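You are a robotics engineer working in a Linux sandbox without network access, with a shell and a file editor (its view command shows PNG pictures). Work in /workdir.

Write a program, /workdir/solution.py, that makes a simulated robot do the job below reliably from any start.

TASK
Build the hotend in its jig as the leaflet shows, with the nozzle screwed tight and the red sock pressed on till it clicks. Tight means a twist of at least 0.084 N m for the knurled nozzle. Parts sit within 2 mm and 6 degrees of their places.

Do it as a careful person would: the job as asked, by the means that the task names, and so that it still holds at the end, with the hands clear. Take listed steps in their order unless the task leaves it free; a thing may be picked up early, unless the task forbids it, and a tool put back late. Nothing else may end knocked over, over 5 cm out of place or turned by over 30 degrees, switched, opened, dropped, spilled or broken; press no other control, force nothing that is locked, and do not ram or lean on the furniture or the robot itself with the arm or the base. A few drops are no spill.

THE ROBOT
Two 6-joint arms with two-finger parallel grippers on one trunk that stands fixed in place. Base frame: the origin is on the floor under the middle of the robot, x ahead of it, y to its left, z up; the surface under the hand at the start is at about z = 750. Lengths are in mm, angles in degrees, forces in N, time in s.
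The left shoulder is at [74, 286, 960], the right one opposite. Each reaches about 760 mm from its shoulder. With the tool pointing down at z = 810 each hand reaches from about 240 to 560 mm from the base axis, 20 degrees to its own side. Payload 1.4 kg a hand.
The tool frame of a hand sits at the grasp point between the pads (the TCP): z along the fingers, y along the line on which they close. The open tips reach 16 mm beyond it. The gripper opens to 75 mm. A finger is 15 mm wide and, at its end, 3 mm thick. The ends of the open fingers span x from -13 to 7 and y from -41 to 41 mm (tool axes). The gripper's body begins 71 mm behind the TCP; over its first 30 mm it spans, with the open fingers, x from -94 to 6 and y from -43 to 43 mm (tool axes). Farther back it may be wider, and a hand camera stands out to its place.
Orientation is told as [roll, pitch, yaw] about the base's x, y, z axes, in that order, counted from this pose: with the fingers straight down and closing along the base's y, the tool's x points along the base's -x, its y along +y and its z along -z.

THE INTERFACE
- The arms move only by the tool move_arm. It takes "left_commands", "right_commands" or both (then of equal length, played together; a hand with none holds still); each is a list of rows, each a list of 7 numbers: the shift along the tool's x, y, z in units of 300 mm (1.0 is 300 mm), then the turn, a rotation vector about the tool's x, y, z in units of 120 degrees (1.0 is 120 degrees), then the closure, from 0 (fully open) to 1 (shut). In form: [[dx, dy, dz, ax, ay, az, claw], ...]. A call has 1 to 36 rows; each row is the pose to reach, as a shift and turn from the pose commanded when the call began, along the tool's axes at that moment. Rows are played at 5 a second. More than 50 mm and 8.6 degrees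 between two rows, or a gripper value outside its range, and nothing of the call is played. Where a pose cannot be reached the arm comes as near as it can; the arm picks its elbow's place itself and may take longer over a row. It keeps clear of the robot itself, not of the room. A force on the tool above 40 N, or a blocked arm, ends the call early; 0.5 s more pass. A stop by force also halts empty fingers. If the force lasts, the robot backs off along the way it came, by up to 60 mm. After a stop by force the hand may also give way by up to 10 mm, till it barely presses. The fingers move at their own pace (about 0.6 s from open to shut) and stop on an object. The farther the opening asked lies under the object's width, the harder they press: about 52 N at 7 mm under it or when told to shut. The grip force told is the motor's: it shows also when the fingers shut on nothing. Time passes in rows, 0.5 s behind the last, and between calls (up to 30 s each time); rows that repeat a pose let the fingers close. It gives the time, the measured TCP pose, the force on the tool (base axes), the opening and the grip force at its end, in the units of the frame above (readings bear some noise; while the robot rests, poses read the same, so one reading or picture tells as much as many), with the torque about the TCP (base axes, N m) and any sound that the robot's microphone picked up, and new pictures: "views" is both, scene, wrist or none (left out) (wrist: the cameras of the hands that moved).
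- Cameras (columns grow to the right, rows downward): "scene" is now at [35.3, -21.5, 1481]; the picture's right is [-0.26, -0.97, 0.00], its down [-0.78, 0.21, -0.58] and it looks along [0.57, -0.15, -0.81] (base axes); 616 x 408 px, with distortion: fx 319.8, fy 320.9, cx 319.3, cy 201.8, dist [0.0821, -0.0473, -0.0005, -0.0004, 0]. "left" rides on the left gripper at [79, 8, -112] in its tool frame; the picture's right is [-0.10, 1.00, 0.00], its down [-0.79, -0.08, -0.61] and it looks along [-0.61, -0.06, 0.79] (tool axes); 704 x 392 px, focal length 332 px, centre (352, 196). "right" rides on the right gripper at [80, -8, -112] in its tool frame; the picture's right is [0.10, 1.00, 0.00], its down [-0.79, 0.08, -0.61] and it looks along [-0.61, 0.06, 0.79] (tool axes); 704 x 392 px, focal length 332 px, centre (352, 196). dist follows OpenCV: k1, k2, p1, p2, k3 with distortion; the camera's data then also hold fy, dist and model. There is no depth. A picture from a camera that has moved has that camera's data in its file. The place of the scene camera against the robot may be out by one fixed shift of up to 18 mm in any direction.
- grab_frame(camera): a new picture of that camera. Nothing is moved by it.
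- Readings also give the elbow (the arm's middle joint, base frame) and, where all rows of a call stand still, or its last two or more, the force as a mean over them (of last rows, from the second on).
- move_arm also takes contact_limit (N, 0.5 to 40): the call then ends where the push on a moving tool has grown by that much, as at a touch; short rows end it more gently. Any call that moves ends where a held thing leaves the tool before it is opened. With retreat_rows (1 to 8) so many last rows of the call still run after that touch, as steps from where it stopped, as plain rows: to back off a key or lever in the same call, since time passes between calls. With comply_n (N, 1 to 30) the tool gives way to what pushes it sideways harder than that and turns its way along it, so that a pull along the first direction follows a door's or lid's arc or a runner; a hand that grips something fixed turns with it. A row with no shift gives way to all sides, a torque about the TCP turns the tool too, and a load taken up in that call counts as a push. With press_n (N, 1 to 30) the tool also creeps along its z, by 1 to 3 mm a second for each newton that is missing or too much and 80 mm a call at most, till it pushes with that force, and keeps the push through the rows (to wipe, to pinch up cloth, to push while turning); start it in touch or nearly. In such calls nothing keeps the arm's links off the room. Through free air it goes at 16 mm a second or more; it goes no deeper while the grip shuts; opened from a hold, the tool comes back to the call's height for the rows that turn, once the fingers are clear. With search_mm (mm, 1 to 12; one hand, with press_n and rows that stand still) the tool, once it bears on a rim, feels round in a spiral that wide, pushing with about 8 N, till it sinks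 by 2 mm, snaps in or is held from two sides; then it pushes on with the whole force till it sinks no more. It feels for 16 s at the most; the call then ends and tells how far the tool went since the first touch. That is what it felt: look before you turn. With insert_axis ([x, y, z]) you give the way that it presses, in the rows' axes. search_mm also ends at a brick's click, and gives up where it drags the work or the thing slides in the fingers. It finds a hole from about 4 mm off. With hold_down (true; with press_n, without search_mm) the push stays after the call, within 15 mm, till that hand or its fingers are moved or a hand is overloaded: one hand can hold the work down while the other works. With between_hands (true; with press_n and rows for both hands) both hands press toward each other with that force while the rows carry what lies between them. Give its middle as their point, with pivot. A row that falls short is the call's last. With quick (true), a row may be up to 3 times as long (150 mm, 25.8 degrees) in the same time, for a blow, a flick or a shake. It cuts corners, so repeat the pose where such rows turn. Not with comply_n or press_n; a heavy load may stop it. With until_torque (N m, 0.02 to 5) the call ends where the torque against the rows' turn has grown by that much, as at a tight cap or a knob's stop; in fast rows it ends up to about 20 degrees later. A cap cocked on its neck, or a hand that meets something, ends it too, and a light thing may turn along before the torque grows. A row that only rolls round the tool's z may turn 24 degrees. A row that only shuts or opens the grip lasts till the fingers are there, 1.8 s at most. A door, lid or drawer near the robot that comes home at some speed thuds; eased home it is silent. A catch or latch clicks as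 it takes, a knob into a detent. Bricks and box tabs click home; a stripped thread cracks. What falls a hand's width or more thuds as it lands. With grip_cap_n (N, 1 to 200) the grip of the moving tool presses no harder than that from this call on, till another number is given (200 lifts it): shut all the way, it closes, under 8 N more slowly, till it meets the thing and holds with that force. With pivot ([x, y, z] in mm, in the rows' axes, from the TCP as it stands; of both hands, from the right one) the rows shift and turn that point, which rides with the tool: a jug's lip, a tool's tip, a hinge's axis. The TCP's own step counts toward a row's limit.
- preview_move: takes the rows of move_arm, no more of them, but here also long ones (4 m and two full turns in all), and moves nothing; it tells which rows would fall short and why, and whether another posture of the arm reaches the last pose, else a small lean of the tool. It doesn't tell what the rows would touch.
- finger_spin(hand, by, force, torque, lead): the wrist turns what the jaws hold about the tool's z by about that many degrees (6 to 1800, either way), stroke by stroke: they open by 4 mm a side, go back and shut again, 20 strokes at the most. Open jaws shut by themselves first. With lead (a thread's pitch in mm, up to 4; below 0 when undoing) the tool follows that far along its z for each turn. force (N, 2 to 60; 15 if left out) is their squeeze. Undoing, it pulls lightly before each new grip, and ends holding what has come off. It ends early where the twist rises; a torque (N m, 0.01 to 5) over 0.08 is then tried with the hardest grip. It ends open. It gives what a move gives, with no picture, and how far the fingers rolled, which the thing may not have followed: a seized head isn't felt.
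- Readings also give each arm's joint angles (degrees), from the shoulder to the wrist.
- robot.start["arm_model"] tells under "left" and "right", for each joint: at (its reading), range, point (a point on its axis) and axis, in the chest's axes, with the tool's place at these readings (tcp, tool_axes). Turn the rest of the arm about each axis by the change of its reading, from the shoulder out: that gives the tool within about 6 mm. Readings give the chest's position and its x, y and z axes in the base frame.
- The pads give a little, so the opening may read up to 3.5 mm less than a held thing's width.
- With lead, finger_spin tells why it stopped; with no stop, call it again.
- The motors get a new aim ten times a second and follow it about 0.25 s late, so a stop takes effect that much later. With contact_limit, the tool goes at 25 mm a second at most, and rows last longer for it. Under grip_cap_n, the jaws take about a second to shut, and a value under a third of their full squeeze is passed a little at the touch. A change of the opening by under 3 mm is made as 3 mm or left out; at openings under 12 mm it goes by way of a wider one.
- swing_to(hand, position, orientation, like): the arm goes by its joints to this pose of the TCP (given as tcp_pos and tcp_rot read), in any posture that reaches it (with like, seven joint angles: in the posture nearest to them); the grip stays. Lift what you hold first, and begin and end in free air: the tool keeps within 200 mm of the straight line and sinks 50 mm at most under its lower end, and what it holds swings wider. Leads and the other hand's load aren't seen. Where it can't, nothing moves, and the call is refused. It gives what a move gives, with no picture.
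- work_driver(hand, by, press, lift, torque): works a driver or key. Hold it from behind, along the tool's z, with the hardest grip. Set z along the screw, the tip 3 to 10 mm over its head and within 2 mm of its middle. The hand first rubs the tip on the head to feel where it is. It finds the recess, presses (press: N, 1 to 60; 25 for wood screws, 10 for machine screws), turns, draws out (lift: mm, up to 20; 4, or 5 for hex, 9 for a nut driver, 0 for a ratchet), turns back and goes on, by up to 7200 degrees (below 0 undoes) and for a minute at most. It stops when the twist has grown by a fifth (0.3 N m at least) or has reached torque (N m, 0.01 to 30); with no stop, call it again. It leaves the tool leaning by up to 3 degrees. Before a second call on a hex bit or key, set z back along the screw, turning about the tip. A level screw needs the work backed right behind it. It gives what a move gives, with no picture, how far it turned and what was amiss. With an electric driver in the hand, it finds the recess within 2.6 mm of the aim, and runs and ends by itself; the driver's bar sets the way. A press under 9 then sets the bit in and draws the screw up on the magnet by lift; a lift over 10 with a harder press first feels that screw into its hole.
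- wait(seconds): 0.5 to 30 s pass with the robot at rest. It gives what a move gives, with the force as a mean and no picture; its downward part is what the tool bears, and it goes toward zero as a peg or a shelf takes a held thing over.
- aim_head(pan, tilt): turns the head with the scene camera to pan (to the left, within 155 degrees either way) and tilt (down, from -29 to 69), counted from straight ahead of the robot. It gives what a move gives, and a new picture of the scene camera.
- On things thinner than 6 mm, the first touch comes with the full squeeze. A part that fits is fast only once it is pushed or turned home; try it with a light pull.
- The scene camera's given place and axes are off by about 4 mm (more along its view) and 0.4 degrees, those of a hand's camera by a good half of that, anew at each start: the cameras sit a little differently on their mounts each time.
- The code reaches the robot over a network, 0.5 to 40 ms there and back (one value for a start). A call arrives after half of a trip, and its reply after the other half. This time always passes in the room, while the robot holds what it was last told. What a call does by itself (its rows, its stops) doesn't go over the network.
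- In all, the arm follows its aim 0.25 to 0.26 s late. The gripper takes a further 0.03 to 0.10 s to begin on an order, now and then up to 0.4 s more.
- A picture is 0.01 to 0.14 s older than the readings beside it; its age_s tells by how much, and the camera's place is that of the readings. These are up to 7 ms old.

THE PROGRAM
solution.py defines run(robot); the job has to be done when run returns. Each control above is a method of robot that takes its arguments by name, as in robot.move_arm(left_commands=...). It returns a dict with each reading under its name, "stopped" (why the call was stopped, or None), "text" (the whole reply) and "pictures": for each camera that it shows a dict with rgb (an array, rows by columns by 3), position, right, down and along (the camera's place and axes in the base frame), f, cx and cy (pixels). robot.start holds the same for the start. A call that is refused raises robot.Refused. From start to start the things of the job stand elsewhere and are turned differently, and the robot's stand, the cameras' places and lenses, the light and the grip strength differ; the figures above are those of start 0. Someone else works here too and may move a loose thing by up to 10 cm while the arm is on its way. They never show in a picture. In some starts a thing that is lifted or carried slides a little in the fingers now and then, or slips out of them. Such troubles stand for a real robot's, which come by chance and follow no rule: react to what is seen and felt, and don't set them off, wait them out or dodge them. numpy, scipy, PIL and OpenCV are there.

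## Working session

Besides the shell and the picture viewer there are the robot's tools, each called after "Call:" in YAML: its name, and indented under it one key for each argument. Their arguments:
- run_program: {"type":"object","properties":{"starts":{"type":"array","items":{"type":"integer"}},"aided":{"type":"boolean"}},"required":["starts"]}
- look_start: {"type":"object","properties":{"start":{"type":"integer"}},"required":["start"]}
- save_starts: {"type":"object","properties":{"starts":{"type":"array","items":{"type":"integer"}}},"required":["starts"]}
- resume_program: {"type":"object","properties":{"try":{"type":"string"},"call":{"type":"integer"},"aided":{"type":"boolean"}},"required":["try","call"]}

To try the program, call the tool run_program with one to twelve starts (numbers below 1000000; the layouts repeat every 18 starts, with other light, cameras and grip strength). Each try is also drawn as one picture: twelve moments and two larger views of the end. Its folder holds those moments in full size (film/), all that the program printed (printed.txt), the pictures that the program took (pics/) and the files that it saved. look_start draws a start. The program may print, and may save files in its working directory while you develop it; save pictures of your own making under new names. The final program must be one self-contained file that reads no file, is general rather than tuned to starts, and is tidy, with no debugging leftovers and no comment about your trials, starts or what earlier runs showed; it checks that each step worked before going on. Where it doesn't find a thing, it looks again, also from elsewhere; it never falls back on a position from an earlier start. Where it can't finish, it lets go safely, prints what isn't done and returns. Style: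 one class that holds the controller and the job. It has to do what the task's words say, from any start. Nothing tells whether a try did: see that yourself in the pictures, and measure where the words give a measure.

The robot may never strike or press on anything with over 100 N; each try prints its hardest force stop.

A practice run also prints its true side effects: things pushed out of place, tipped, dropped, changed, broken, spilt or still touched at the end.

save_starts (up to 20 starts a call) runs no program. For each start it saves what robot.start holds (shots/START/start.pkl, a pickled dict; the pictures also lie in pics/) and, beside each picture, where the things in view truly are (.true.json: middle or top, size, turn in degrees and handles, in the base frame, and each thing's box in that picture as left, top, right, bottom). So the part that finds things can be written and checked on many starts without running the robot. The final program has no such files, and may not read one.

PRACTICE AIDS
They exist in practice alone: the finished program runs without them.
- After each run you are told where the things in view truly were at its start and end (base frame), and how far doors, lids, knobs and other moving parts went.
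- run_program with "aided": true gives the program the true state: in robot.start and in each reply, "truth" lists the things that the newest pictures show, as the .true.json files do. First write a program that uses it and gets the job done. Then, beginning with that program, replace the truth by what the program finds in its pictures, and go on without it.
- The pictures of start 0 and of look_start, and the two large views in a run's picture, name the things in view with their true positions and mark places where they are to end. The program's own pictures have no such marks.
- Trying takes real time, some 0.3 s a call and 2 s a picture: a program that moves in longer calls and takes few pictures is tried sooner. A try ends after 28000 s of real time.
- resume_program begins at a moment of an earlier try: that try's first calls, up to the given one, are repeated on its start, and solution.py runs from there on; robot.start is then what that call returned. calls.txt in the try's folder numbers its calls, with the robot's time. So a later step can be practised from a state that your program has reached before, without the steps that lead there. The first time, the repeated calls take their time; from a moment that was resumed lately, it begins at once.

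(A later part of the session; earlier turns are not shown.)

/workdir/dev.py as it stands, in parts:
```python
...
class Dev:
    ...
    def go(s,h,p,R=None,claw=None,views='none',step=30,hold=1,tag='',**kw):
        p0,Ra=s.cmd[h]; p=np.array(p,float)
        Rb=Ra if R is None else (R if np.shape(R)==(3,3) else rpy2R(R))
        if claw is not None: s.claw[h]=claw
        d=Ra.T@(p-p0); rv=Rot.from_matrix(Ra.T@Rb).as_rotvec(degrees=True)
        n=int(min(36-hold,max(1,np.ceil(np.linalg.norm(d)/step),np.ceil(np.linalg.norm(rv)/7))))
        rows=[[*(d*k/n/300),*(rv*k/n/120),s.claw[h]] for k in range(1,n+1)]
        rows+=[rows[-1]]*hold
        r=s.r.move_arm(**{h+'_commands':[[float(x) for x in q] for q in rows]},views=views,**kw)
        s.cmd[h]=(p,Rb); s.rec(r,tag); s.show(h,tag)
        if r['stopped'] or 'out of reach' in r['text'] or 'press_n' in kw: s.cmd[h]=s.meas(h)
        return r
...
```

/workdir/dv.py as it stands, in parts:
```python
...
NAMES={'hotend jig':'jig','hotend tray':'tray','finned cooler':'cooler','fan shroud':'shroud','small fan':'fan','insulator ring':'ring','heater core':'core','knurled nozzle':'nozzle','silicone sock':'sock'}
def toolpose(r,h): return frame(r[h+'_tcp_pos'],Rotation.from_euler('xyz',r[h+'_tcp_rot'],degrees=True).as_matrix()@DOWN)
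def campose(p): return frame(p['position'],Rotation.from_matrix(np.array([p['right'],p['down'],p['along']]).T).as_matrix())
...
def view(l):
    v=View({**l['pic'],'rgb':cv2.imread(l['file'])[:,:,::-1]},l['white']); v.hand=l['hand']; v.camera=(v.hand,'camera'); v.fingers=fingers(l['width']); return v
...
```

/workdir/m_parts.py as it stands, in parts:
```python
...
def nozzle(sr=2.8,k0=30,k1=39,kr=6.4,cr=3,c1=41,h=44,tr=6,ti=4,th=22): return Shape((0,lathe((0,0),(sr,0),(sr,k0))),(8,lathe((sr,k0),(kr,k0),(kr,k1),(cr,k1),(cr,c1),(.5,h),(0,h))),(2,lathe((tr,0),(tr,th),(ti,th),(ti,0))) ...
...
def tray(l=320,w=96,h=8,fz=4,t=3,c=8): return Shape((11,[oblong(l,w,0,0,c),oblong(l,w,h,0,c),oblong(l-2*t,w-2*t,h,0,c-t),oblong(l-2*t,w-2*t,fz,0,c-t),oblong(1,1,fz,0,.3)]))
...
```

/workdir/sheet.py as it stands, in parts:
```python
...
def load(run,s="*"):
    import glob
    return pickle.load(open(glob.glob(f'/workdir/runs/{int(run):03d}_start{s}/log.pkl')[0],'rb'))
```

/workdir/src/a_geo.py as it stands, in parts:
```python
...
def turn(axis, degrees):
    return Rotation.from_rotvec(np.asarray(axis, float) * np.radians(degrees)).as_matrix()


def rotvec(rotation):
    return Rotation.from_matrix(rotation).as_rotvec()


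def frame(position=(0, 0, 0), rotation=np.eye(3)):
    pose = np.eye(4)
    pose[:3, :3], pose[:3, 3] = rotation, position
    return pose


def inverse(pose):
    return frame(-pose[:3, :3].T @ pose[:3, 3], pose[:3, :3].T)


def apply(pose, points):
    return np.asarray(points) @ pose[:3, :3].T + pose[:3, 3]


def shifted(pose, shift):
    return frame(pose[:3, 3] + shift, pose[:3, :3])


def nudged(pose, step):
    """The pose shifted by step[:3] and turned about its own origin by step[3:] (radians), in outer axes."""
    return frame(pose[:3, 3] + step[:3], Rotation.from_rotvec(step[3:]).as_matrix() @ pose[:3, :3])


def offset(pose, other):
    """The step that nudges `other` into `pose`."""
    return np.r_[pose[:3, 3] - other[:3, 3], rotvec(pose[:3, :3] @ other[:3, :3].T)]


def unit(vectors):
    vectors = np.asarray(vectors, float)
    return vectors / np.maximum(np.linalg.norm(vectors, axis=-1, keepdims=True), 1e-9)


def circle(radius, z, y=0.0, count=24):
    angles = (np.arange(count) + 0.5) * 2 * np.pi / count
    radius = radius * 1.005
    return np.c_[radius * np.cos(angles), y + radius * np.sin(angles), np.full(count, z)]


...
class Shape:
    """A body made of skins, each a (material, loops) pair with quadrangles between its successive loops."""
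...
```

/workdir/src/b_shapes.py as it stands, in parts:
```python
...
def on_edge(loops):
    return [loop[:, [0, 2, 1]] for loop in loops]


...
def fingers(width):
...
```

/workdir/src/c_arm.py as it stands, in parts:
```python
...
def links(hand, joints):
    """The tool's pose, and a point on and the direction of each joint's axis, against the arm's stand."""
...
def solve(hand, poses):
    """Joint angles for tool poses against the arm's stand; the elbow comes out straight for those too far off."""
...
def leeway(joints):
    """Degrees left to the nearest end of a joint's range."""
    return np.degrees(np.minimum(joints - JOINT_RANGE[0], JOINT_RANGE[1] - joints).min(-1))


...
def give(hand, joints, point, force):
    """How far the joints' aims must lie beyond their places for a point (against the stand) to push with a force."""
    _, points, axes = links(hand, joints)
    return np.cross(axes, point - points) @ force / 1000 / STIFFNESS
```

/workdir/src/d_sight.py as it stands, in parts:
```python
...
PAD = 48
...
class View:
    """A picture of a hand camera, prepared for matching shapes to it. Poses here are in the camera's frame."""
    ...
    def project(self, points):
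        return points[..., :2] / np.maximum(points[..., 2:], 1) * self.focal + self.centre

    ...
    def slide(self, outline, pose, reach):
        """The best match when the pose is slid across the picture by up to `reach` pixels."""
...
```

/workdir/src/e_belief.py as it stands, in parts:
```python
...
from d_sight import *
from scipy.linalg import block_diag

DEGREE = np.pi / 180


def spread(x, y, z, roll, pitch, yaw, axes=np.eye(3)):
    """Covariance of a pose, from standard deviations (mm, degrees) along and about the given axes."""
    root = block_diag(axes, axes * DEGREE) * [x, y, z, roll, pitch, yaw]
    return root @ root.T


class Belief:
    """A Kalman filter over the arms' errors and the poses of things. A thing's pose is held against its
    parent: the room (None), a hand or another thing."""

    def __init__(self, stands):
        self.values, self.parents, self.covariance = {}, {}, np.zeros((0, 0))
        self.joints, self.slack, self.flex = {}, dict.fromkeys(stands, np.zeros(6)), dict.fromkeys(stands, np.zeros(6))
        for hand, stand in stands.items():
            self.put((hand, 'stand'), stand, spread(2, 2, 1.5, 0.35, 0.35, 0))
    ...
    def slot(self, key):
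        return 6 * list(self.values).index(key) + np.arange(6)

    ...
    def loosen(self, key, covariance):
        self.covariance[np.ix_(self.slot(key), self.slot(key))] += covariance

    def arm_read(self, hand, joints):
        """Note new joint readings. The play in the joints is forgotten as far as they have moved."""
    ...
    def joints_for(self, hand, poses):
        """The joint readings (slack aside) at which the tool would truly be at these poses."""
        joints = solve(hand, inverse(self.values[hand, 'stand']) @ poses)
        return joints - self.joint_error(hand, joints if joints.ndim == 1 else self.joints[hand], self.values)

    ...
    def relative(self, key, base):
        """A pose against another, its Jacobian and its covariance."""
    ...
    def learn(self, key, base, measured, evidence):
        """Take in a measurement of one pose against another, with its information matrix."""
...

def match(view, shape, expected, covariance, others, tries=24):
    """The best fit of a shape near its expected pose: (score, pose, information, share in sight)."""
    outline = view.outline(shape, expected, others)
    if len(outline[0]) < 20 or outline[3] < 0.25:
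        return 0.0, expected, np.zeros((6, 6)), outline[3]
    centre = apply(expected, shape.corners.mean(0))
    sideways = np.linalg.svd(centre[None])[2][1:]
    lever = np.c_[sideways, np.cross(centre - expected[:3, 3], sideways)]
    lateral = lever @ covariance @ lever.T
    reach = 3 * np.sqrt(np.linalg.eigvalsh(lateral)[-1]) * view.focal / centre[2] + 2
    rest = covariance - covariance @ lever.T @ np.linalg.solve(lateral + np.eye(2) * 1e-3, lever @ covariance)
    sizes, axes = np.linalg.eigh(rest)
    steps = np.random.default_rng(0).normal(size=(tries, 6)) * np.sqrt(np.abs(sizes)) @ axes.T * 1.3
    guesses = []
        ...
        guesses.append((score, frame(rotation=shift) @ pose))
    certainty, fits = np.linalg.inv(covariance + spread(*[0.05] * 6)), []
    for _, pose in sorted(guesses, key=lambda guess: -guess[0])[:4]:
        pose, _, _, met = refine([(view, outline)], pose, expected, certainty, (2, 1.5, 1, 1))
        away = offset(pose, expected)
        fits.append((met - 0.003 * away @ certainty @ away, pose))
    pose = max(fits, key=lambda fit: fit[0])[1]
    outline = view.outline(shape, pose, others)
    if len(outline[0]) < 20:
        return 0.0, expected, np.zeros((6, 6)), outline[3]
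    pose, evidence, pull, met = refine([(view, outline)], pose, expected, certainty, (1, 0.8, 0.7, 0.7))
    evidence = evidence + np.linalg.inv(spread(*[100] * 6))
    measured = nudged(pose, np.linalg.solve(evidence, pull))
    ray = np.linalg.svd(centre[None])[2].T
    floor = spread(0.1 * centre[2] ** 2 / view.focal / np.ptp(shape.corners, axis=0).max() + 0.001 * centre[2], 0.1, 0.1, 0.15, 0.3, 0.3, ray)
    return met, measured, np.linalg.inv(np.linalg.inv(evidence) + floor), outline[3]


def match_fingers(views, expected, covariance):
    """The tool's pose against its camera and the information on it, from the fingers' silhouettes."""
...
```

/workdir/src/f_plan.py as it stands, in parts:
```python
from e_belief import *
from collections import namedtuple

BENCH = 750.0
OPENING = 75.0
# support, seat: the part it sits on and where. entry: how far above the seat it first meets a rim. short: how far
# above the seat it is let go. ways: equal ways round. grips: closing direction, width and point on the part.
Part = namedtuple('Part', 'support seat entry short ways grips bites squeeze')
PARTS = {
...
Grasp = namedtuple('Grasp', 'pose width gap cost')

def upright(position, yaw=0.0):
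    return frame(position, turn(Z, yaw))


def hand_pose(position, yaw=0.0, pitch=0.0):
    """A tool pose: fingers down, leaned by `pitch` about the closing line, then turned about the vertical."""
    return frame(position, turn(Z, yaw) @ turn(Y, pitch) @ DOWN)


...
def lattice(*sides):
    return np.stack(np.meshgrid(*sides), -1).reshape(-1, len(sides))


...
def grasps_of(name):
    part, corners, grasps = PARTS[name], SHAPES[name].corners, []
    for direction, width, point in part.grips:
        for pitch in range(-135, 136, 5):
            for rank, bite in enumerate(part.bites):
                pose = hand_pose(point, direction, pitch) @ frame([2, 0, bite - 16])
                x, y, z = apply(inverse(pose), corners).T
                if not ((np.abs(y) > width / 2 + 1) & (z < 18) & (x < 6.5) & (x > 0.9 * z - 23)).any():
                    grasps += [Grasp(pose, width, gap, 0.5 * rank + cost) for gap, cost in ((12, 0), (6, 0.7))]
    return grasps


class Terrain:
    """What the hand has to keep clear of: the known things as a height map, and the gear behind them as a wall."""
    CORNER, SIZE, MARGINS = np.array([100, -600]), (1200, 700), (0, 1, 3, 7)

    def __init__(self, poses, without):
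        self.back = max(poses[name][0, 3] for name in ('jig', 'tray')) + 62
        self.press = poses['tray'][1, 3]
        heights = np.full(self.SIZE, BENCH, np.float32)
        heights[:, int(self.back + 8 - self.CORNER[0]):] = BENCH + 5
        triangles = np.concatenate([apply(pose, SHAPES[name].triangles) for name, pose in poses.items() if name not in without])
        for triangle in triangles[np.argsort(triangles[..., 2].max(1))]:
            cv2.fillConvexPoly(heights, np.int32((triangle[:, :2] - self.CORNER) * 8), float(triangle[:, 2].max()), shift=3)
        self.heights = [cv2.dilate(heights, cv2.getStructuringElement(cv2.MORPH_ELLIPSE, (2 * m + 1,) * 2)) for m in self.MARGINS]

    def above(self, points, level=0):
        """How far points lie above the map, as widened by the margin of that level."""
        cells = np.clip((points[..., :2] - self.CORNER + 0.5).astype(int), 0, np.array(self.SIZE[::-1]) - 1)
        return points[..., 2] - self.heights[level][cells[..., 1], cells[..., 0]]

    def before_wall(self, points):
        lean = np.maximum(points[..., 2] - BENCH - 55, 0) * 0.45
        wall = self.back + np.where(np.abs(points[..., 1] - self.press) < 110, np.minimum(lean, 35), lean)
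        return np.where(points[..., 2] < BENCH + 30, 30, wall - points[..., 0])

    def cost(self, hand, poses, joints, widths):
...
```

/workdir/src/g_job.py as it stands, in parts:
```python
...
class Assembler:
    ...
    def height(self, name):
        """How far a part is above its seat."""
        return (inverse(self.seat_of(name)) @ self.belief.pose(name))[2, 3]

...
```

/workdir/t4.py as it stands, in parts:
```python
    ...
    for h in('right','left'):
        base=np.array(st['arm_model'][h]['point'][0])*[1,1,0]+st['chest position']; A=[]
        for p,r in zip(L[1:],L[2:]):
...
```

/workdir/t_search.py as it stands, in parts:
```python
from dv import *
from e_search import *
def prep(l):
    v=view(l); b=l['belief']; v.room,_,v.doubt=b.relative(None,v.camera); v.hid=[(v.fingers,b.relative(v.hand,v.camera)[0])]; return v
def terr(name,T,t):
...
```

```bash
cd /workdir && cp -r src src_old1 && grep -n "heard\|snap" runs/027_start0/log.txt | cut -c1-260 | head -5; python3 - <<'E'
import re
p='src/e_belief.py'; s=open(p).read()
s=s.replace('''from scipy.linalg import block_diag

DEGREE = np.pi / 180
''','''from collections import namedtuple
from scipy.linalg import block_diag

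DEGREE = np.pi / 180
# How well a shape fits (about 1 where it is there), the share of it in sight, its pose and the information on that.
Fit = namedtuple('Fit', 'score share seen evidence')
''')
s=s.replace('''class Belief:''','''def about(pivot, covariance):
    """The covariance of a pose, from that of a point which rides with it at `pivot` from its origin."""
    lever = np.eye(6)
    lever[:3, 3:] = np.cross(np.eye(3), pivot)
    return lever @ covariance @ lever.T


class Belief:''')
s=s.replace('''def match(view, shape, expected, covariance, others, tries=24):
    """The best fit of a shape near its expected pose: (score, pose, information, share in sight)."""
    outline = view.outline(shape, expected, others)
    if len(outline[0]) < 20 or outline[3] < 0.25:
        return 0.0, expected, np.zeros((6, 6)), outline[3]
''','''def match(view, shape, par, expected, covariance, others, tries=24):
    """The best fit of a shape near its expected pose, by its edges and colours, scored against `par`."""
    outline, unseen = view.outline(shape, expected, others), Fit(0.0, 0.0, expected, np.zeros((6, 6)))
    if len(outline[0]) < 20 or outline[3] < 0.25:
        return unseen
''')
s=s.replace('''    if len(outline[0]) < 20:
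        return 0.0, expected, np.zeros((6, 6)), outline[3]
''','''    if len(outline[0]) < 20:
        return unseen
''')
s=s.replace('''    floor = spread(0.1 * centre[2] ** 2 / view.focal / np.ptp(shape.corners, axis=0).max() + 0.001 * centre[2], 0.1, 0.1, 0.15, 0.3, 0.3, ray)
    return met, measured, np.linalg.inv(np.linalg.inv(evidence) + floor), outline[3]
''','''    depth = 0.1 * centre[2] ** 2 / view.focal / np.ptp(shape.corners, axis=0).max() + 0.001 * centre[2]
    evidence = np.linalg.inv(np.linalg.inv(evidence) + spread(depth, 0.1, 0.1, 0.15, 0.3, 0.3, ray))
    return Fit((met + view.slide(outline, pose, 1)[0]) / 2 / par, outline[3], measured, evidence)
''')
open(p,'w').write(s)
E
cat > src/e_search.py <<'E'
from e_belief import *

BENCH = 750.0
AREA = np.stack(np.meshgrid(np.arange(200, 680, 2.5), np.arange(-520, 440, 2.5), [BENCH]), -1)[:, :, 0]
# material: what marks a thing out, at `centre`, over about `radius`. par: how well its shape usually matches.
# rests, props: the turns about x and y in which it can lie on a flat top, and on a rim or in a holder.
Looks = namedtuple('Looks', 'material centre radius par rests props')
LOOKS = {
    'tray': Looks(BLUE, (0, 0, 5), 45, 0.9, [(0, 0)], []),
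    'jig': Looks(GREY, (0, 0, 18), 38, 0.97, [(0, 0)], []),
    'shroud': Looks(TEAL, (0, 0, 13), 19, 0.92, [(0, 0), (90, 0), (-90, 0), (180, 0), (0, 90), (0, -90)], []),
    'sock': Looks(RED, (0, 0, 11), 13, 0.95, [(0, 0), (0, 90), (0, 180)], []),
    'core': Looks(COPPER, (0, 0, 9), 9, 0.92, [(0, 0), (0, 90), (0, 180)], [(0, 25)]),
    'cooler': Looks(METAL, (0, 0, 28), 17, 1.0, [(0, 0), (97.5, 0), (0, 97.5)], []),
    'fan': Looks(BLACK, (0, 0, 15), 13, 0.88, [(0, 0), (90, 0), (-90, 0)], []),
    'ring': Looks(WHITE, (0, 0, 5), 9, 1.0, [(0, 0), (0, 90)], []),
    'nozzle': Looks(BRASS, (0, 0, 35), 6, 0.78, [(0, 82.5)], [(0, 0), (0, 98)]),
}
# The trays' and jigs' tops on which a part may lie: half length, half width and height.
FLOORS = {'tray': (158, 46, 4), 'jig': (45, 35, 15.5)}
ROUND = ('ring', 'core', 'nozzle', 'sock')
FAIR, SURE = 0.75, 0.9


def upright(position, yaw=0.0):
    return frame(position, turn(Z, yaw))


def resting(name, rest, step):
    """The poses, `step` degrees apart, in which a thing lies that way with its centre over the origin."""
    rotation = turn(X, rest[0]) @ turn(Y, rest[1])
    low = 0 if name in FLOORS else (SHAPES[name].corners @ rotation[2]).min()
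    pose = frame(-np.r_[rotation[:2] @ LOOKS[name].centre, low], rotation)
    yaws = np.arange(-180, 0, step) if name == 'tray' else np.arange(0, 360, step)
    return [upright(0 * Z, yaw) @ pose for yaw in (yaws[:1] if name in ROUND and rest[1] % 180 == 0 else yaws)]


def rest_spread(name, pose, across, yaw):
    """The covariance of a thing that is taken to rest at a pose."""
    rise, tilt = (0.2, 0.1) if name in FLOORS else (2.5, 7) if name == 'nozzle' else (1.5, 4)
    return about(pose[:3, :3] @ LOOKS[name].centre, spread(across, across, rise, tilt, tilt, yaw))


def patches(view, name, others, allowed):
    """The allowed places of the bench at which a thing's colour stands out most, the best first."""
    looks, maps = LOOKS[name], view.maps[:, PAD:-PAD, PAD:-PAD]
    colour = np.sqrt(maps[2 + looks.material]) * (np.hypot(maps[0], maps[1]) if looks.material == METAL else 1)
    for shape, pose in others:
        for triangle in view.project(apply(pose, shape.triangles)):
            cv2.fillConvexPoly(colour, np.int32(triangle), 0)
    places = AREA + Z * looks.centre[2] * (0.3 if name == 'nozzle' else 1)
    seen = apply(view.room, places)
    flat = cv2.remap(colour, np.float32(view.project(seen)), None, cv2.INTER_LINEAR)
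    inner, outer = (cv2.GaussianBlur(flat, (0, 0), share * looks.radius / 2.5) for share in (0.55, 1.6))
    strength = (inner - 0.8 * outer) * allowed * (np.linalg.norm(seen, axis=2) < 280 + 8 * looks.radius)
    found = []
    while strength.max() > max([0.05] + [0.3 * peak for peak, _ in found]) and len(found) < 6:
        found.append((strength.max(), places.reshape(-1, 3)[strength.argmax()]))
        strength[np.linalg.norm(places - found[-1][1], axis=2) < 1.3 * looks.radius + 4] = 0
    return [place for _, place in found]


def search(view, name, shape, places, others, floor):
    """Fits of a thing lying in any of its ways about some places, each with the resting pose that it began from.
    `floor` tells the height of a place."""
    looks, eye, guesses = LOOKS[name], inverse(view.room)[:3, 3], []

    def lying(pose, through):
        spot = eye + (through - eye) * (floor(through) + apply(pose, looks.centre)[2] - eye[2]) / (through - eye)[2]
        return shifted(pose, [*spot[:2], floor(spot)])

    for place in places:
        reach = (0.5 * looks.radius + 5) * view.focal / apply(view.room, place)[2] * (2.5 if name == 'tray' else 1)
        for rest in looks.rests + looks.props:
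            tried = []
            for pose in resting(name, rest, 5 if name == 'tray' else 15):
                expected = view.room @ lying(pose, place)
                outline = view.outline(shape, expected, others, 100)
                if outline[3] > 0.4 and len(outline[0]) > 20:
                    score, shift = view.slide(outline, expected, reach)
                    tried.append((score, lying(pose, apply(inverse(view.room), shift @ apply(expected, looks.centre)))))
            guesses += sorted(tried, key=lambda guess: -guess[0])[:3]
    fits, axes = [], block_diag(*[view.room[:3, :3]] * 2)
    for _, pose in sorted(guesses, key=lambda guess: -guess[0])[:8]:
        expected = view.room @ pose
        covariance = axes @ rest_spread(name, pose, 2, 6) @ axes.T + about((view.room - expected)[:3, 3], view.doubt)
        fit = match(view, shape, looks.par, expected, covariance, others, 12)
        fits.append((fit._replace(score=fit.score * min(1, 0.6 + 0.6 * fit.share)), pose))
    return fits


def hub_contrast(view, seen):
    """How much paler than its frame the fan's hub is on the side that faces the camera."""
    face = 5 * np.sign(inverse(seen)[1, 3])
    rings = np.array(on_edge([circle(radius, face, 15) for radius in (2, 3.5, 11, 14)]))
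    brightness = cv2.remap(view.colour[..., 2], np.float32(view.project(apply(seen, rings))), None, cv2.INTER_LINEAR)
    return np.median(brightness[:2]) - np.median(brightness[2:])
E
python3 - <<'E'
p='/workdir/src/f_plan.py'; s=open(p).read()
s=s.replace('''from e_belief import *
from collections import namedtuple

BENCH = 750.0
''','''from e_search import *

''')
s=s.replace('''def upright(position, yaw=0.0):
    return frame(position, turn(Z, yaw))


''','')
s=s.replace("for pitch in range(-135, 136, 5):","for pitch in range(-160, 161, 5):")
s=s.replace('''        self.back = max(poses[name][0, 3] for name in ('jig', 'tray')) + 62
        self.press = poses['tray'][1, 3]
        heights = np.full(self.SIZE, BENCH, np.float32)
        heights[:, int(self.back + 8 - self.CORNER[0]):] = BENCH + 5
        triangles = np.concatenate([apply(pose, SHAPES[name].triangles) for name, pose in poses.items() if name not in without])
        for triangle in triangles[np.argsort(triangles[..., 2].max(1))]:
''','''        self.tray, self.jig = (poses.get(name, frame(X * 400))[:3, 3] for name in FLOORS)
        heights = np.full(self.SIZE, BENCH, np.float32)
        heights[:, int(self.tray[0] + 70 - self.CORNER[0]):] = BENCH + 5
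        triangles = [triangle for name, pose in poses.items() if name not in without
                     for triangle in apply(pose, SHAPES[name].triangles)]
        for triangle in sorted(triangles, key=lambda triangle: triangle[:, 2].max()):
''')
s=s.replace('''        wall = self.back + np.where(np.abs(points[..., 1] - self.press) < 110, np.minimum(lean, 35), lean)
        return np.where(points[..., 2] < BENCH + 30, 30, wall - points[..., 0])
''','''        wall = np.where(np.abs(points[..., 1] - self.jig[1]) < 100, max(self.tray[0], self.jig[0]), self.tray[0]) + 62
        wall = wall + np.where(np.abs(points[..., 1] - self.tray[1]) < 110, np.minimum(lean, 35), lean)
        return np.where(points[..., 2] < BENCH + 30, 30, wall - points[..., 0])
''')
open(p,'w').write(s)
E
```

```text
92:#545 t=844 move_ r [ 519.1 -349.4  856.7] ypr=[-10.2   0.2  -0.2] F=[ 3 -2 18] w=12.0 g=0   heard: snap
93:    20 off [-1.3  0.2 -3.9 -0.2  0.3 -0.2] ['stopped', 'text', 'time', 'heard', 'truth', 'pictures']
```

```bash
cd /workdir && python3 - <<'E'
p='/workdir/src/f_plan.py'; s=open(p).read()
a=s.index('# support, seat'); b=s.index('Grasp = ')
s=s[:a]+'''# support, seat: the part it sits on and where. entry, short, proud: how far above the seat it first meets a rim, is
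# let go and comes to rest. ways: equal ways round. grips: closing direction, width and point on the part.
# bites: how far the fingertips reach past that point. squeeze: the grip force.
Part = namedtuple('Part', 'support seat entry short proud ways grips bites squeeze')
PARTS = {
    'cooler': Part('jig', (0, 7.9, 15.5), 12, 0, 0, 2, [(0, 22, (0, 0, 38)), (90, 28, (0, 0, 38))], (7, 4), 25),
    'shroud': Part('cooler', (0, -7.05, 15.4), 32, 0, 0, 1, [(a, 37, (0, 3, 20)) for a in (90, 270)], (8, 4), 20),
    'fan': Part('shroud', (0, -12.7, 2.7), 26, 9, 0, 1,
                [(a, w, (0, 0, 24)) for a, w in ((0, 10), (90, 30), (180, 10), (270, 30))], (5, 3), 15),
    'ring': Part('cooler', (0, 0, 44.5), 3.5, 0, 0, 36, [(0, 18, (0, 0, 6))], (3.5, 2), 20),
    'core': Part('ring', (0, 0, 6), 4, 0, 0, 36, [(0, 20, (0, 0, 10.5))], (5, 3), 25),
    'nozzle': Part('core', (0, 0, -14.3), 30.1, 10, 6, 36, [(0, 12.6, (0, 0, 34.5))], (3.5, 2), 40),
    'sock': Part('core', (0, 0, 5.8), 19, 5, 1, 36, [(0, 26, (0, 0, 15))], (7, 4), 10),
}
'''+s[b:]
open(p,'w').write(s)
E
cat > src/g_job.py <<'E'
from f_plan import *

FLIGHT = BENCH + 130
OTHER = {'left': 'right', 'right': 'left'}
PINCH = np.array([-2.0, 0.0, 11.0])
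THREAD_PITCH = 1.0


class Trouble(Exception):
    """A step that did not work out."""


class Assembler:
    """The controller and the job: it finds the parts with the hand cameras and builds the hotend from them."""

    def __init__(self, robot):
        self.robot, start = robot, robot.start
        self.stands = {hand: frame(np.array(start['arm_model'][hand]['point'][0]) * [1, 1, 0] + start['chest position'])
                       for hand in SIDES}
        self.belief = Belief(self.stands)
        self.note(start)
        self.aim, self.claw, self.white = dict(self.belief.joints), dict.fromkeys(SIDES, 0.0), {}
        self.trust = dict.fromkeys(LOOKS, 0.0)
        self.hand, self.grasp, self.take_anew = 'left', None, False
        self.tight = self.clicked = False
        for hand in SIDES:
            picture = start['pictures'][hand]
            axes = Rotation.from_matrix(np.array([picture[axis] for axis in ('right', 'down', 'along')]).T).as_matrix()
            mount = inverse(self.reading(hand)) @ frame(picture['position'], axes)
            self.belief.put((hand, 'camera'), mount, spread(1.3, 1.3, 3.5, 0.2, 0.2, 0.2, mount[:3, :3]), hand)
            self.white[hand] = np.median(picture['rgb'][20:120].reshape(-1, 3), 0)

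    # ---- What is known ----

    def reading(self, hand):
        turned = Rotation.from_euler('xyz', self.reply[hand + '_tcp_rot'], degrees=True).as_matrix()
        return frame(self.reply[hand + '_tcp_pos'], turned @ DOWN)

    def width(self, hand):
        return self.reply[hand + '_width']

    def note(self, reply):
        """Take in the readings of a reply, and notice if the held part is gone."""
        self.reply, name = reply, self.held()
        for hand in SIDES:
            self.belief.arm_read(hand, solve(hand, inverse(self.stands[hand]) @ self.reading(hand)))
        if name and self.width(self.hand) < 3:
            self.belief.put(name, upright([*self.centre(name)[:2], BENCH]), spread(*[5] * 6))
            self.trust[name] = 0.0

    def held(self):
        return next((name for name in PARTS if self.belief.parents.get(name) in SIDES), None)

    def seated(self):
        return [name for name, part in PARTS.items() if self.belief.parents.get(name) == part.support]

    def known(self, *without, least=FAIR):
        return [name for name in LOOKS if self.trust[name] > least and name not in without]

    def centre(self, name):
        return apply(self.belief.pose(name), LOOKS[name].centre)

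    def seat_of(self, name):
        return self.belief.pose(PARTS[name].support) @ frame(PARTS[name].seat)

    def height(self, name):
        """How far a part is above its seat."""
        return (inverse(self.seat_of(name)) @ self.belief.pose(name))[2, 3]

    def terrain(self, *without):
        return Terrain({name: self.belief.pose(name) for name in SHAPES if name in self.belief.values}, without)

    # ---- Moving ----

    def moved(self, hand, aim, reply, may_stop=False):
        """Take in the reply to a move, and make sure that the move went through with what the hand held."""
        name = self.held()
        self.note(reply)
        self.aim[hand] = self.belief.joints[hand] if reply['stopped'] else aim
        self.belief.flex[hand] = (self.belief.joints[hand] - self.aim[hand]) * FLEX
        if name != self.held():
            raise Trouble(f'the {name} slipped out of the fingers')
        if reply['stopped'] and not may_stop:
            raise Trouble(f'the arm was stopped: {reply["stopped"]}')

    def play(self, hand, aims, width=None, **options):
        """Send joint aims as rows, with more rows between those that lie far apart."""
        if width is not None:
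            self.claw[hand] = float(np.clip(1 - width / OPENING, 0, 1))
        path = [self.aim[hand]]
        for aim in aims:
            step = offset(links(hand, aim)[0], links(hand, path[-1])[0])
            count = int(max(np.linalg.norm(step[:3]) / 30, np.linalg.norm(step[3:]) / (7 * DEGREE))) + 1
            path += list(np.linspace(path[-1], aim, count + 1)[1:])
        for first in range(1, len(path), 36):
            batch, start = path[first:first + 36], inverse(links(hand, self.aim[hand])[0])
            steps = [start @ links(hand, aim)[0] for aim in batch]
            rows = [[*map(float, np.r_[step[:3, 3] / 300, np.degrees(rotvec(step[:3, :3])) / 120]), self.claw[hand]]
                    for step in steps]
            reply = self.robot.move_arm(**{hand + '_commands': rows}, views='none', **options)
            self.moved(hand, batch[-1], reply, 'until_torque' in options)
            if reply['stopped']:
                return

    def aims_along(self, hand, poses):
        """Joint aims that lead the tool through true poses, each joint led by its lag and slack."""
        place, aim, aims = self.belief.joints[hand] + self.belief.slack[hand], self.aim[hand], []
        for pose in poses:
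            wanted = self.belief.joints_for(hand, pose)
            way = wanted - place
            moves = np.abs(way) > 0.07 * DEGREE
            led = np.where(way > 0, np.maximum(wanted + SLACK + LAG_UP, aim + 0.7 * way),
                           np.minimum(wanted - SLACK - LAG_DOWN, aim + 0.7 * way))
            aim = np.clip(np.where(moves, led, aim), *JOINT_RANGE)
            place = np.where(moves, wanted, place)
            aims.append(aim)
        return aims

    def follow(self, hand, poses, width=None, push=0.0, **options):
        """Lead the tool through true poses, its fingertips pushing down with a force."""
        aims = [aim + give(hand, aim, apply(links(hand, aim)[0], PINCH), -Z * push) for aim in self.aims_along(hand, poses)]
        self.play(hand, aims + aims[-1:], width, **options)

    def line(self, hand, goal, pace=12.0, width=None):
        """Lead the tool straight to a true pose, by `pace` mm a row."""
        here = self.belief.pose(hand)
        way = offset(goal, here)
        count = int(np.clip(max(np.linalg.norm(way[:3]), np.linalg.norm(way[3:]) * 150) / pace + 1, 1, 24))
        self.follow(hand, [nudged(here, way * k / count) for k in range(1, count + 1)], width)

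    def lift(self, hand, height):
        self.line(hand, shifted(self.belief.pose(hand), Z * height), 6)

    def settle(self, hand, goal, tolerance, tries=3):
        """Lead the tool to a pose, and make up for what it falls short."""
        for _ in range(tries):
            self.line(hand, goal, 8)
            if np.linalg.norm(offset(goal, self.belief.pose(hand))[:3] * [1, 1, 0.6]) < tolerance:
                break

    def grip(self, hand, width, **options):
        self.play(hand, [self.aim[hand]] * 2, width, **options)

    def relax(self, hand):
        """Bring the aim to where the arm is, so that it presses on nothing."""
        self.play(hand, [self.belief.joints[hand]] * 2)

    def swing(self, hand, goal):
        """Go to a true pose by the joints, through free air."""
        aim = np.clip(self.belief.joints_for(hand, goal), *JOINT_RANGE)
        pose = self.stands[hand] @ links(hand, aim)[0]
        turned = Rotation.from_matrix(pose[:3, :3] @ DOWN).as_euler('xyz', degrees=True)
        self.moved(hand, aim, self.robot.swing_to(hand=hand, position=pose[:3, 3].tolist(), orientation=turned.tolist(),
                                                  like=np.insert(np.degrees(aim), 2, 0).tolist()))

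    def raised(self, hand, pose, height):
        """A pose lifted by so much and, where that is high, drawn back a little to stay in reach."""
        inward = unit((self.stands[hand] - pose)[:3, 3] * [1, 1, 0])
        return shifted(pose, Z * height + inward * 0.35 * max(height - 30, 0))

    def fly(self, hand, goal):
        """Rise and swing to a high pose, on a way that sags no lower and bulges no farther ahead than its ends."""
        here = self.belief.pose(hand)
        if here[2, 3] < FLIGHT - 10:
            self.line(hand, self.raised(hand, here, FLIGHT - here[2, 3]), 25)
        ends = np.array([self.belief.pose(hand), goal])
        middle = self.stands[hand] @ links(hand, solve(hand, inverse(self.stands[hand]) @ ends).mean(0))[0]
        sag, bulge = ends[:, 2, 3].min() - middle[2, 3], middle[0, 3] - max(ends[:, 0, 3].max(), 400)
        if sag > 10 or bulge > 5:
            self.swing(hand, shifted(middle, [-20 - max(bulge, 0), 0, max(sag, 0)]))
        self.swing(hand, goal)

    def park(self, hand):
        rest = hand_pose([240, -SIDES[hand] * 420, 960], -SIDES[hand] * 33)
        if np.linalg.norm(offset(rest, self.belief.pose(hand))[:3]) > 40:
            self.fly(hand, rest)

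    def travel(self, hand, goal, width=None):
        """Bring the tool to a pose, passing over all that stands on the bench, with the other arm out of the way."""
        self.park(OTHER[hand])
        self.hand = hand
        self.fly(hand, self.raised(hand, goal, max(FLIGHT - goal[2, 3], 0)))
        self.line(hand, goal, 20, width)

    # ---- Seeing ----

    def look(self):
        hand = self.hand
        view = View(self.robot.grab_frame(camera=hand)['pictures'][hand], self.white[hand])
        view.camera, view.fingers = (hand, 'camera'), fingers(self.width(hand))
        return view

    def calibrate(self, hand):
        """Find where a hand's camera truly sits, from the fingers as it sees them at three openings."""
        self.hand, views = hand, []
        for width in (OPENING, 35, 0):
            self.grip(hand, width)
            views.append(self.look())
        expected, _, covariance = self.belief.relative(hand, (hand, 'camera'))
        self.belief.learn(hand, (hand, 'camera'), *match_fingers(views, expected, covariance))

    def view_of(self, target, distance, aside):
        """A picture of a point from about that far and that side, by the hand that gets there best; or None."""
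        terrain, choices = self.terrain(self.held()), []
        pitches, beyond = lattice(np.arange(-15, -56, -5), [0, 30, 60]).T
        for hand in [self.hand] if self.held() else SIDES:
            outward = (target - self.stands[hand][:3, 3])[:2]
            yaw, eye = np.degrees(np.arctan2(*outward[::-1])) + aside, self.belief.values[hand, 'camera'][:3, 3]
            poses = np.array([hand_pose(target, yaw, pitch) @ frame(-eye - turn(Y, -20) @ Z * (distance + more))
                              for pitch, more in zip(pitches, beyond)])
            costs = self.costs(terrain, hand, poses, 0 * beyond) + beyond / 30 + (hand != self.hand) + np.hypot(*outward) / 120
            choices.append((costs.min(), hand, poses[costs.argmin()]))
        cost, hand, pose = min(choices, key=lambda choice: choice[0])
        if cost < 11:
            self.travel(hand, pose, None if self.held() else 0)
            return self.look()
        return None

    def shapes_in(self, view, names):
        """The fingers and the named things, as shapes with their poses against the camera."""
        camera = inverse(self.belief.pose(view.camera))
        return [(shape, camera @ self.belief.pose(key))
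                for shape, key in [(view.fingers, self.hand), *[(SHAPES[name], name) for name in names]]]

    def unrest(self, name):
        """The covariances of how far a thing may drift between two looks, and of how far a jolt may take it."""
        parent, value = self.belief.parents[name], self.belief.values[name]
        pivot = PINCH - value[:3, 3] if parent in SIDES else value[:3, :3] @ LOOKS[name].centre
        if name in FLOORS:
            sizes = (0.15, 0.15, 0, 0, 0, 0.15), (6, 6, 0, 0, 0, 5)
        elif parent in SIDES:
            sizes = (0.2, 0.05, 0.2, 0.1, 0.5, 0.1), (3, 0.2, 3, 1.5, 10, 1.5)
        else:
            sizes = [0.1] * 6, (1, 1, 4, 4, 4, 3) if parent else (4, 4, 1, 5, 5, 10)
        return [about(pivot, spread(*size)) for size in sizes]

    def track(self, view, name):
        """Look for a thing where it is expected, or where a jolt may have taken it, and learn from what is seen.
        Gives the score of the fit, or None where too little of the thing is in sight to tell."""
        drift, jolt = self.unrest(name)
        self.belief.loosen(name, drift)
        expected, jacobian, covariance = self.belief.relative(name, view.camera)
        if np.linalg.norm(expected[:3, 3]) > 280 + 8 * LOOKS[name].radius:
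            return None
        others, own = self.shapes_in(view, self.known(name)), jacobian[:, self.belief.slot(name)]
        fit = match(view, SHAPES[name], LOOKS[name].par, expected, covariance, others)
        if 0 < fit.score < 0.95:
            wide = match(view, SHAPES[name], LOOKS[name].par, expected, covariance + own @ jolt @ own.T, others, 60)
            if wide.score > max(fit.score + 0.08, 0.85):
                self.belief.loosen(name, jolt)
                fit = wide
        if fit.score > FAIR:
            self.belief.learn(name, view.camera, fit.seen, fit.evidence)
            self.trust[name] = max(self.trust[name], min(fit.score, 1.0))
        return fit.score if fit.score > FAIR or fit.share > 0.45 else None

    def missing(self, view, *names):
        """Track things in a view. True where some of them should show in it, and none does."""
        scores = [score for name in dict.fromkeys(names) if (score := self.track(view, name)) is not None]
        return bool(scores) and max(scores) < FAIR - 0.05

    def seek(self, view, name, to_beat):
        """Search a view for a thing (the jig with all that sits in it), and take up a fit that beats a score."""
        view.room, _, view.doubt = self.belief.relative(None, view.camera)
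        riders, shape = self.seated() if name == 'jig' else [], SHAPES[name]
        if riders:
            against = {part: self.belief.relative(part, name)[0] for part in [name, *riders]}
            shape = Shape(*[(material, [apply(pose, loop) for loop in loops])
                            for part, pose in against.items() for material, loops in SHAPES[part].skins])
        floors = [(inverse(self.belief.pose(floor)), FLOORS[floor]) for floor in self.known(*PARTS) if name in PARTS]
        edge = 560 if name == 'tray' else self.centre('tray')[0] + 55

        def floor(point):
            return BENCH + max([0] + [size[2] for pose, size in floors if (np.abs(apply(pose, point)[:2]) < size[:2]).all()])

        def likelihood(x):
            return np.interp(x - edge, [0, 30, 80, 85], [1, 0.6, 0.5, 0])

        masks = self.shapes_in(view, self.known(name, *FLOORS, *riders, least=SURE))
        places = patches(view, name, masks, likelihood(AREA[..., 0]))
        if name in self.belief.values and apply(view.room, self.centre(name))[2] > 100:
            places.append(self.centre(name))
        fits = search(view, name, shape, places, self.shapes_in(view, self.known(name, *riders)), floor)
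        scores = [fit.score * (0.6 + 0.4 * likelihood(apply(rest, LOOKS[name].centre)[0])) for fit, rest in fits]
        if max(scores, default=0) < max(to_beat + 0.06, FAIR):
            return False
        fit, rest = fits[np.argmax(scores)]
        self.belief.put(name, rest, rest_spread(name, rest, 30, 30))
        self.belief.learn(name, view.camera, fit.seen, fit.evidence)
        self.trust[name] = max(scores)
        return True

    def scan(self, view, *without):
        """Check the loose things in a view, and search it for those whose places aren't sure."""
        for name in LOOKS:
            if name in without or self.belief.parents.get(name) or name != 'tray' and 'tray' not in self.belief.values:
                continue
            if name in self.belief.values and self.missing(view, name, *(self.seated() if name == 'jig' else [])):
                self.trust[name] = 0.0
            if self.trust[name] < SURE:
                self.seek(view, name, self.trust[name])

    def lookouts(self, name):
        """Points at which to look for a thing, the likeliest first, each with a distance and a side."""
        if name in self.belief.values:
            yield from ((self.centre(name), 290, aside) for aside in (0, 40, -40))
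        if name in FLOORS:
            yield from ((np.array([470, y, BENCH]), 380, 0) for y in ((60, -220) if name == 'tray' else (-220, 60)))
        else:
            yield from ((apply(self.belief.pose('tray'), X * along), 240, aside)
                        for aside in (0, 35, -35) for along in (120, -110, 0))
        yield from ((point, 270, aside) for aside in (0, 30) for point in lattice([500, 350], range(-400, 351, 150), [BENCH]))

    def find(self, name):
        """Look from one place after another till a thing is found."""
        for count, lookout in enumerate(self.lookouts(name)):
            if view := self.view_of(*lookout):
                self.scan(view)
            if self.trust[name] > (SURE if count < 3 else FAIR):
                return
        raise Trouble(f'the {name} is nowhere to be seen')

    def inspect(self, name):
        """Look closely at a loose part from several sides, till two views running agree on how it lies."""
        agreed = misses = 0
        for aside in (-30, 30, 0, -60, 60, -15, 15):
            if not (view := self.view_of(self.centre(name), 205, aside)):
                continue
            self.scan(view, name)
            score = self.track(view, name) or 0
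            if self.seek(view, name, score):
                agreed = 1
            elif score > FAIR:
                agreed += 1
            else:
                misses += 1
            if name == 'fan':
                self.face_label(view)
            if agreed == 2:
                return
            if misses == 2:
                break
        self.trust[name] = 0.0
        raise Trouble(f'the {name} is not where it seemed to be')

    def face_label(self, view):
        """Turn the believed fan about if its label isn't on the side that the view shows it to be on."""
        seen = self.belief.relative('fan', view.camera)[0]
        side = unit(inverse(seen)[:3, 3])[1]
        if abs(side) > 0.3 and (hub_contrast(view, seen) > 0.15) != (side < 0):
            self.belief.values['fan'] = self.belief.values['fan'] @ upright(0 * Z, 180)

    def check_jig(self, view, *names):
        """Track the jig and some parts in it, and make sure that it still stands where it did."""
        if self.missing(view, 'jig', *names):
            self.trust['jig'] = 0.0
            raise Trouble('the jig is not where it was')

    def confirm(self, name, proud):
        """Make sure that a part sits in its place, from where the hand is or else from other sides."""
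        part = PARTS[name]
        for aside in (None, -30, 30, 0):
            if view := self.look() if aside is None else self.view_of(self.centre(name), 205, aside):
                self.check_jig(view, part.support)
                score, off = self.track(view, name) or 0, offset(self.belief.values[name], frame(part.seat + Z * proud))
                if score > FAIR and np.linalg.norm(off[:3]) < 1.8 and np.linalg.norm(off[3:5]) < 5 * DEGREE:
                    return
        pose = self.belief.pose(name)
        self.belief.put(name, pose, rest_spread(name, pose, 2, 4))
        raise Trouble(f'the {name} does not sit in its place')

    # ---- Planning ----

    def costs(self, terrain, hand, poses, widths):
        """The price of each tool pose, counting the reach to it and to a hover above it."""
        joints = self.belief.joints_for(hand, poses)
        hover = poses + np.outer([0, 0, 30, 0], [0, 0, 0, 1])
        room = np.minimum(leeway(joints), leeway(self.belief.joints_for(hand, hover)) + 1)
        costs, usable = np.full(len(poses), np.inf), (room > 1.5) & (poses[:, 2, 2] < -0.25)
        if usable.any():
            lean = np.degrees(np.arctan2(poses[usable, 2, 0], -poses[usable, 2, 2]))
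            costs[usable] = (terrain.cost(hand, poses[usable], joints[usable], widths[usable]) + 5 / room[usable]
                             + ((lean + 10) / 40) ** 2 + (poses[usable, 2, 1] / 0.2) ** 2)
        return costs

    def options(self, terrain, name, grasps, pose):
        """For each hand and grasp, the lowest price of holding a part at a pose, and the tool pose that has it."""
        poses = ways_round(name, pose)[None] @ np.array([grasp.pose for grasp in grasps])[:, None]
        widths = np.repeat([grasp.width + grasp.gap for grasp in grasps], poses.shape[1])
        costs = np.array([self.costs(terrain, hand, poses.reshape(-1, 4, 4), widths).reshape(poses.shape[:2]) for hand in SIDES])
        return costs.min(2), poses[np.arange(len(grasps)), costs.argmin(2)]

    def plan(self, name):
        """The next move of a part on its way to its seat: hand, grasp, tool poses at both ends, and the stage on
        which it is put down (None for the seat)."""
        grasps, terrain = grasps_of(name), self.terrain(name)
        if self.held():
            grasps.insert(0, self.grasp._replace(pose=inverse(self.belief.values[name])))
        own = np.array([grasp.cost for grasp in grasps]) + 3
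        start, takes = self.options(terrain, name, grasps, self.belief.pose(name))
        if self.held():
            start[:] = np.inf
            start[list(SIDES).index(self.hand), 0] = 0
        places, onward = [shifted(self.seat_of(name), Z * PARTS[name].short)], np.array([np.inf if self.take_anew else 0])
        costs, puts = (each[None] for each in self.options(terrain, name, grasps, places[0]))
        if (start + own + costs).min() + onward[0] > 8:
            stages, risks = zip(*stages_of(name, terrain))
            places += stages
            costs, puts = (np.array(each) for each in zip(*[self.options(terrain, name, grasps, place) for place in places]))
            hops = np.array([(costs + own + each).min((1, 2)) for each in costs[1:]])
            direct = np.r_[0, hops[:, 0] + risks]
            onward = np.r_[onward, np.minimum((hops + direct).min(1), 100) + risks]
        total = start + own + costs + onward[:, None, None]
        place, side, k = np.unravel_index(total.argmin(), total.shape)
        if not total.min() < (200 if self.held() else 45):
            raise Trouble(f'no grasp of the {name} is in reach')
        self.total = total.min(), start[side, k], costs[place, side, k], onward[place]
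        return list(SIDES)[side], grasps[k], takes[side, k], puts[place, side, k], places[place] if place else None

    def tool_for(self, name, place, near):
        """The tool pose that has the held part at a place, the way round that comes nearest to a given pose."""
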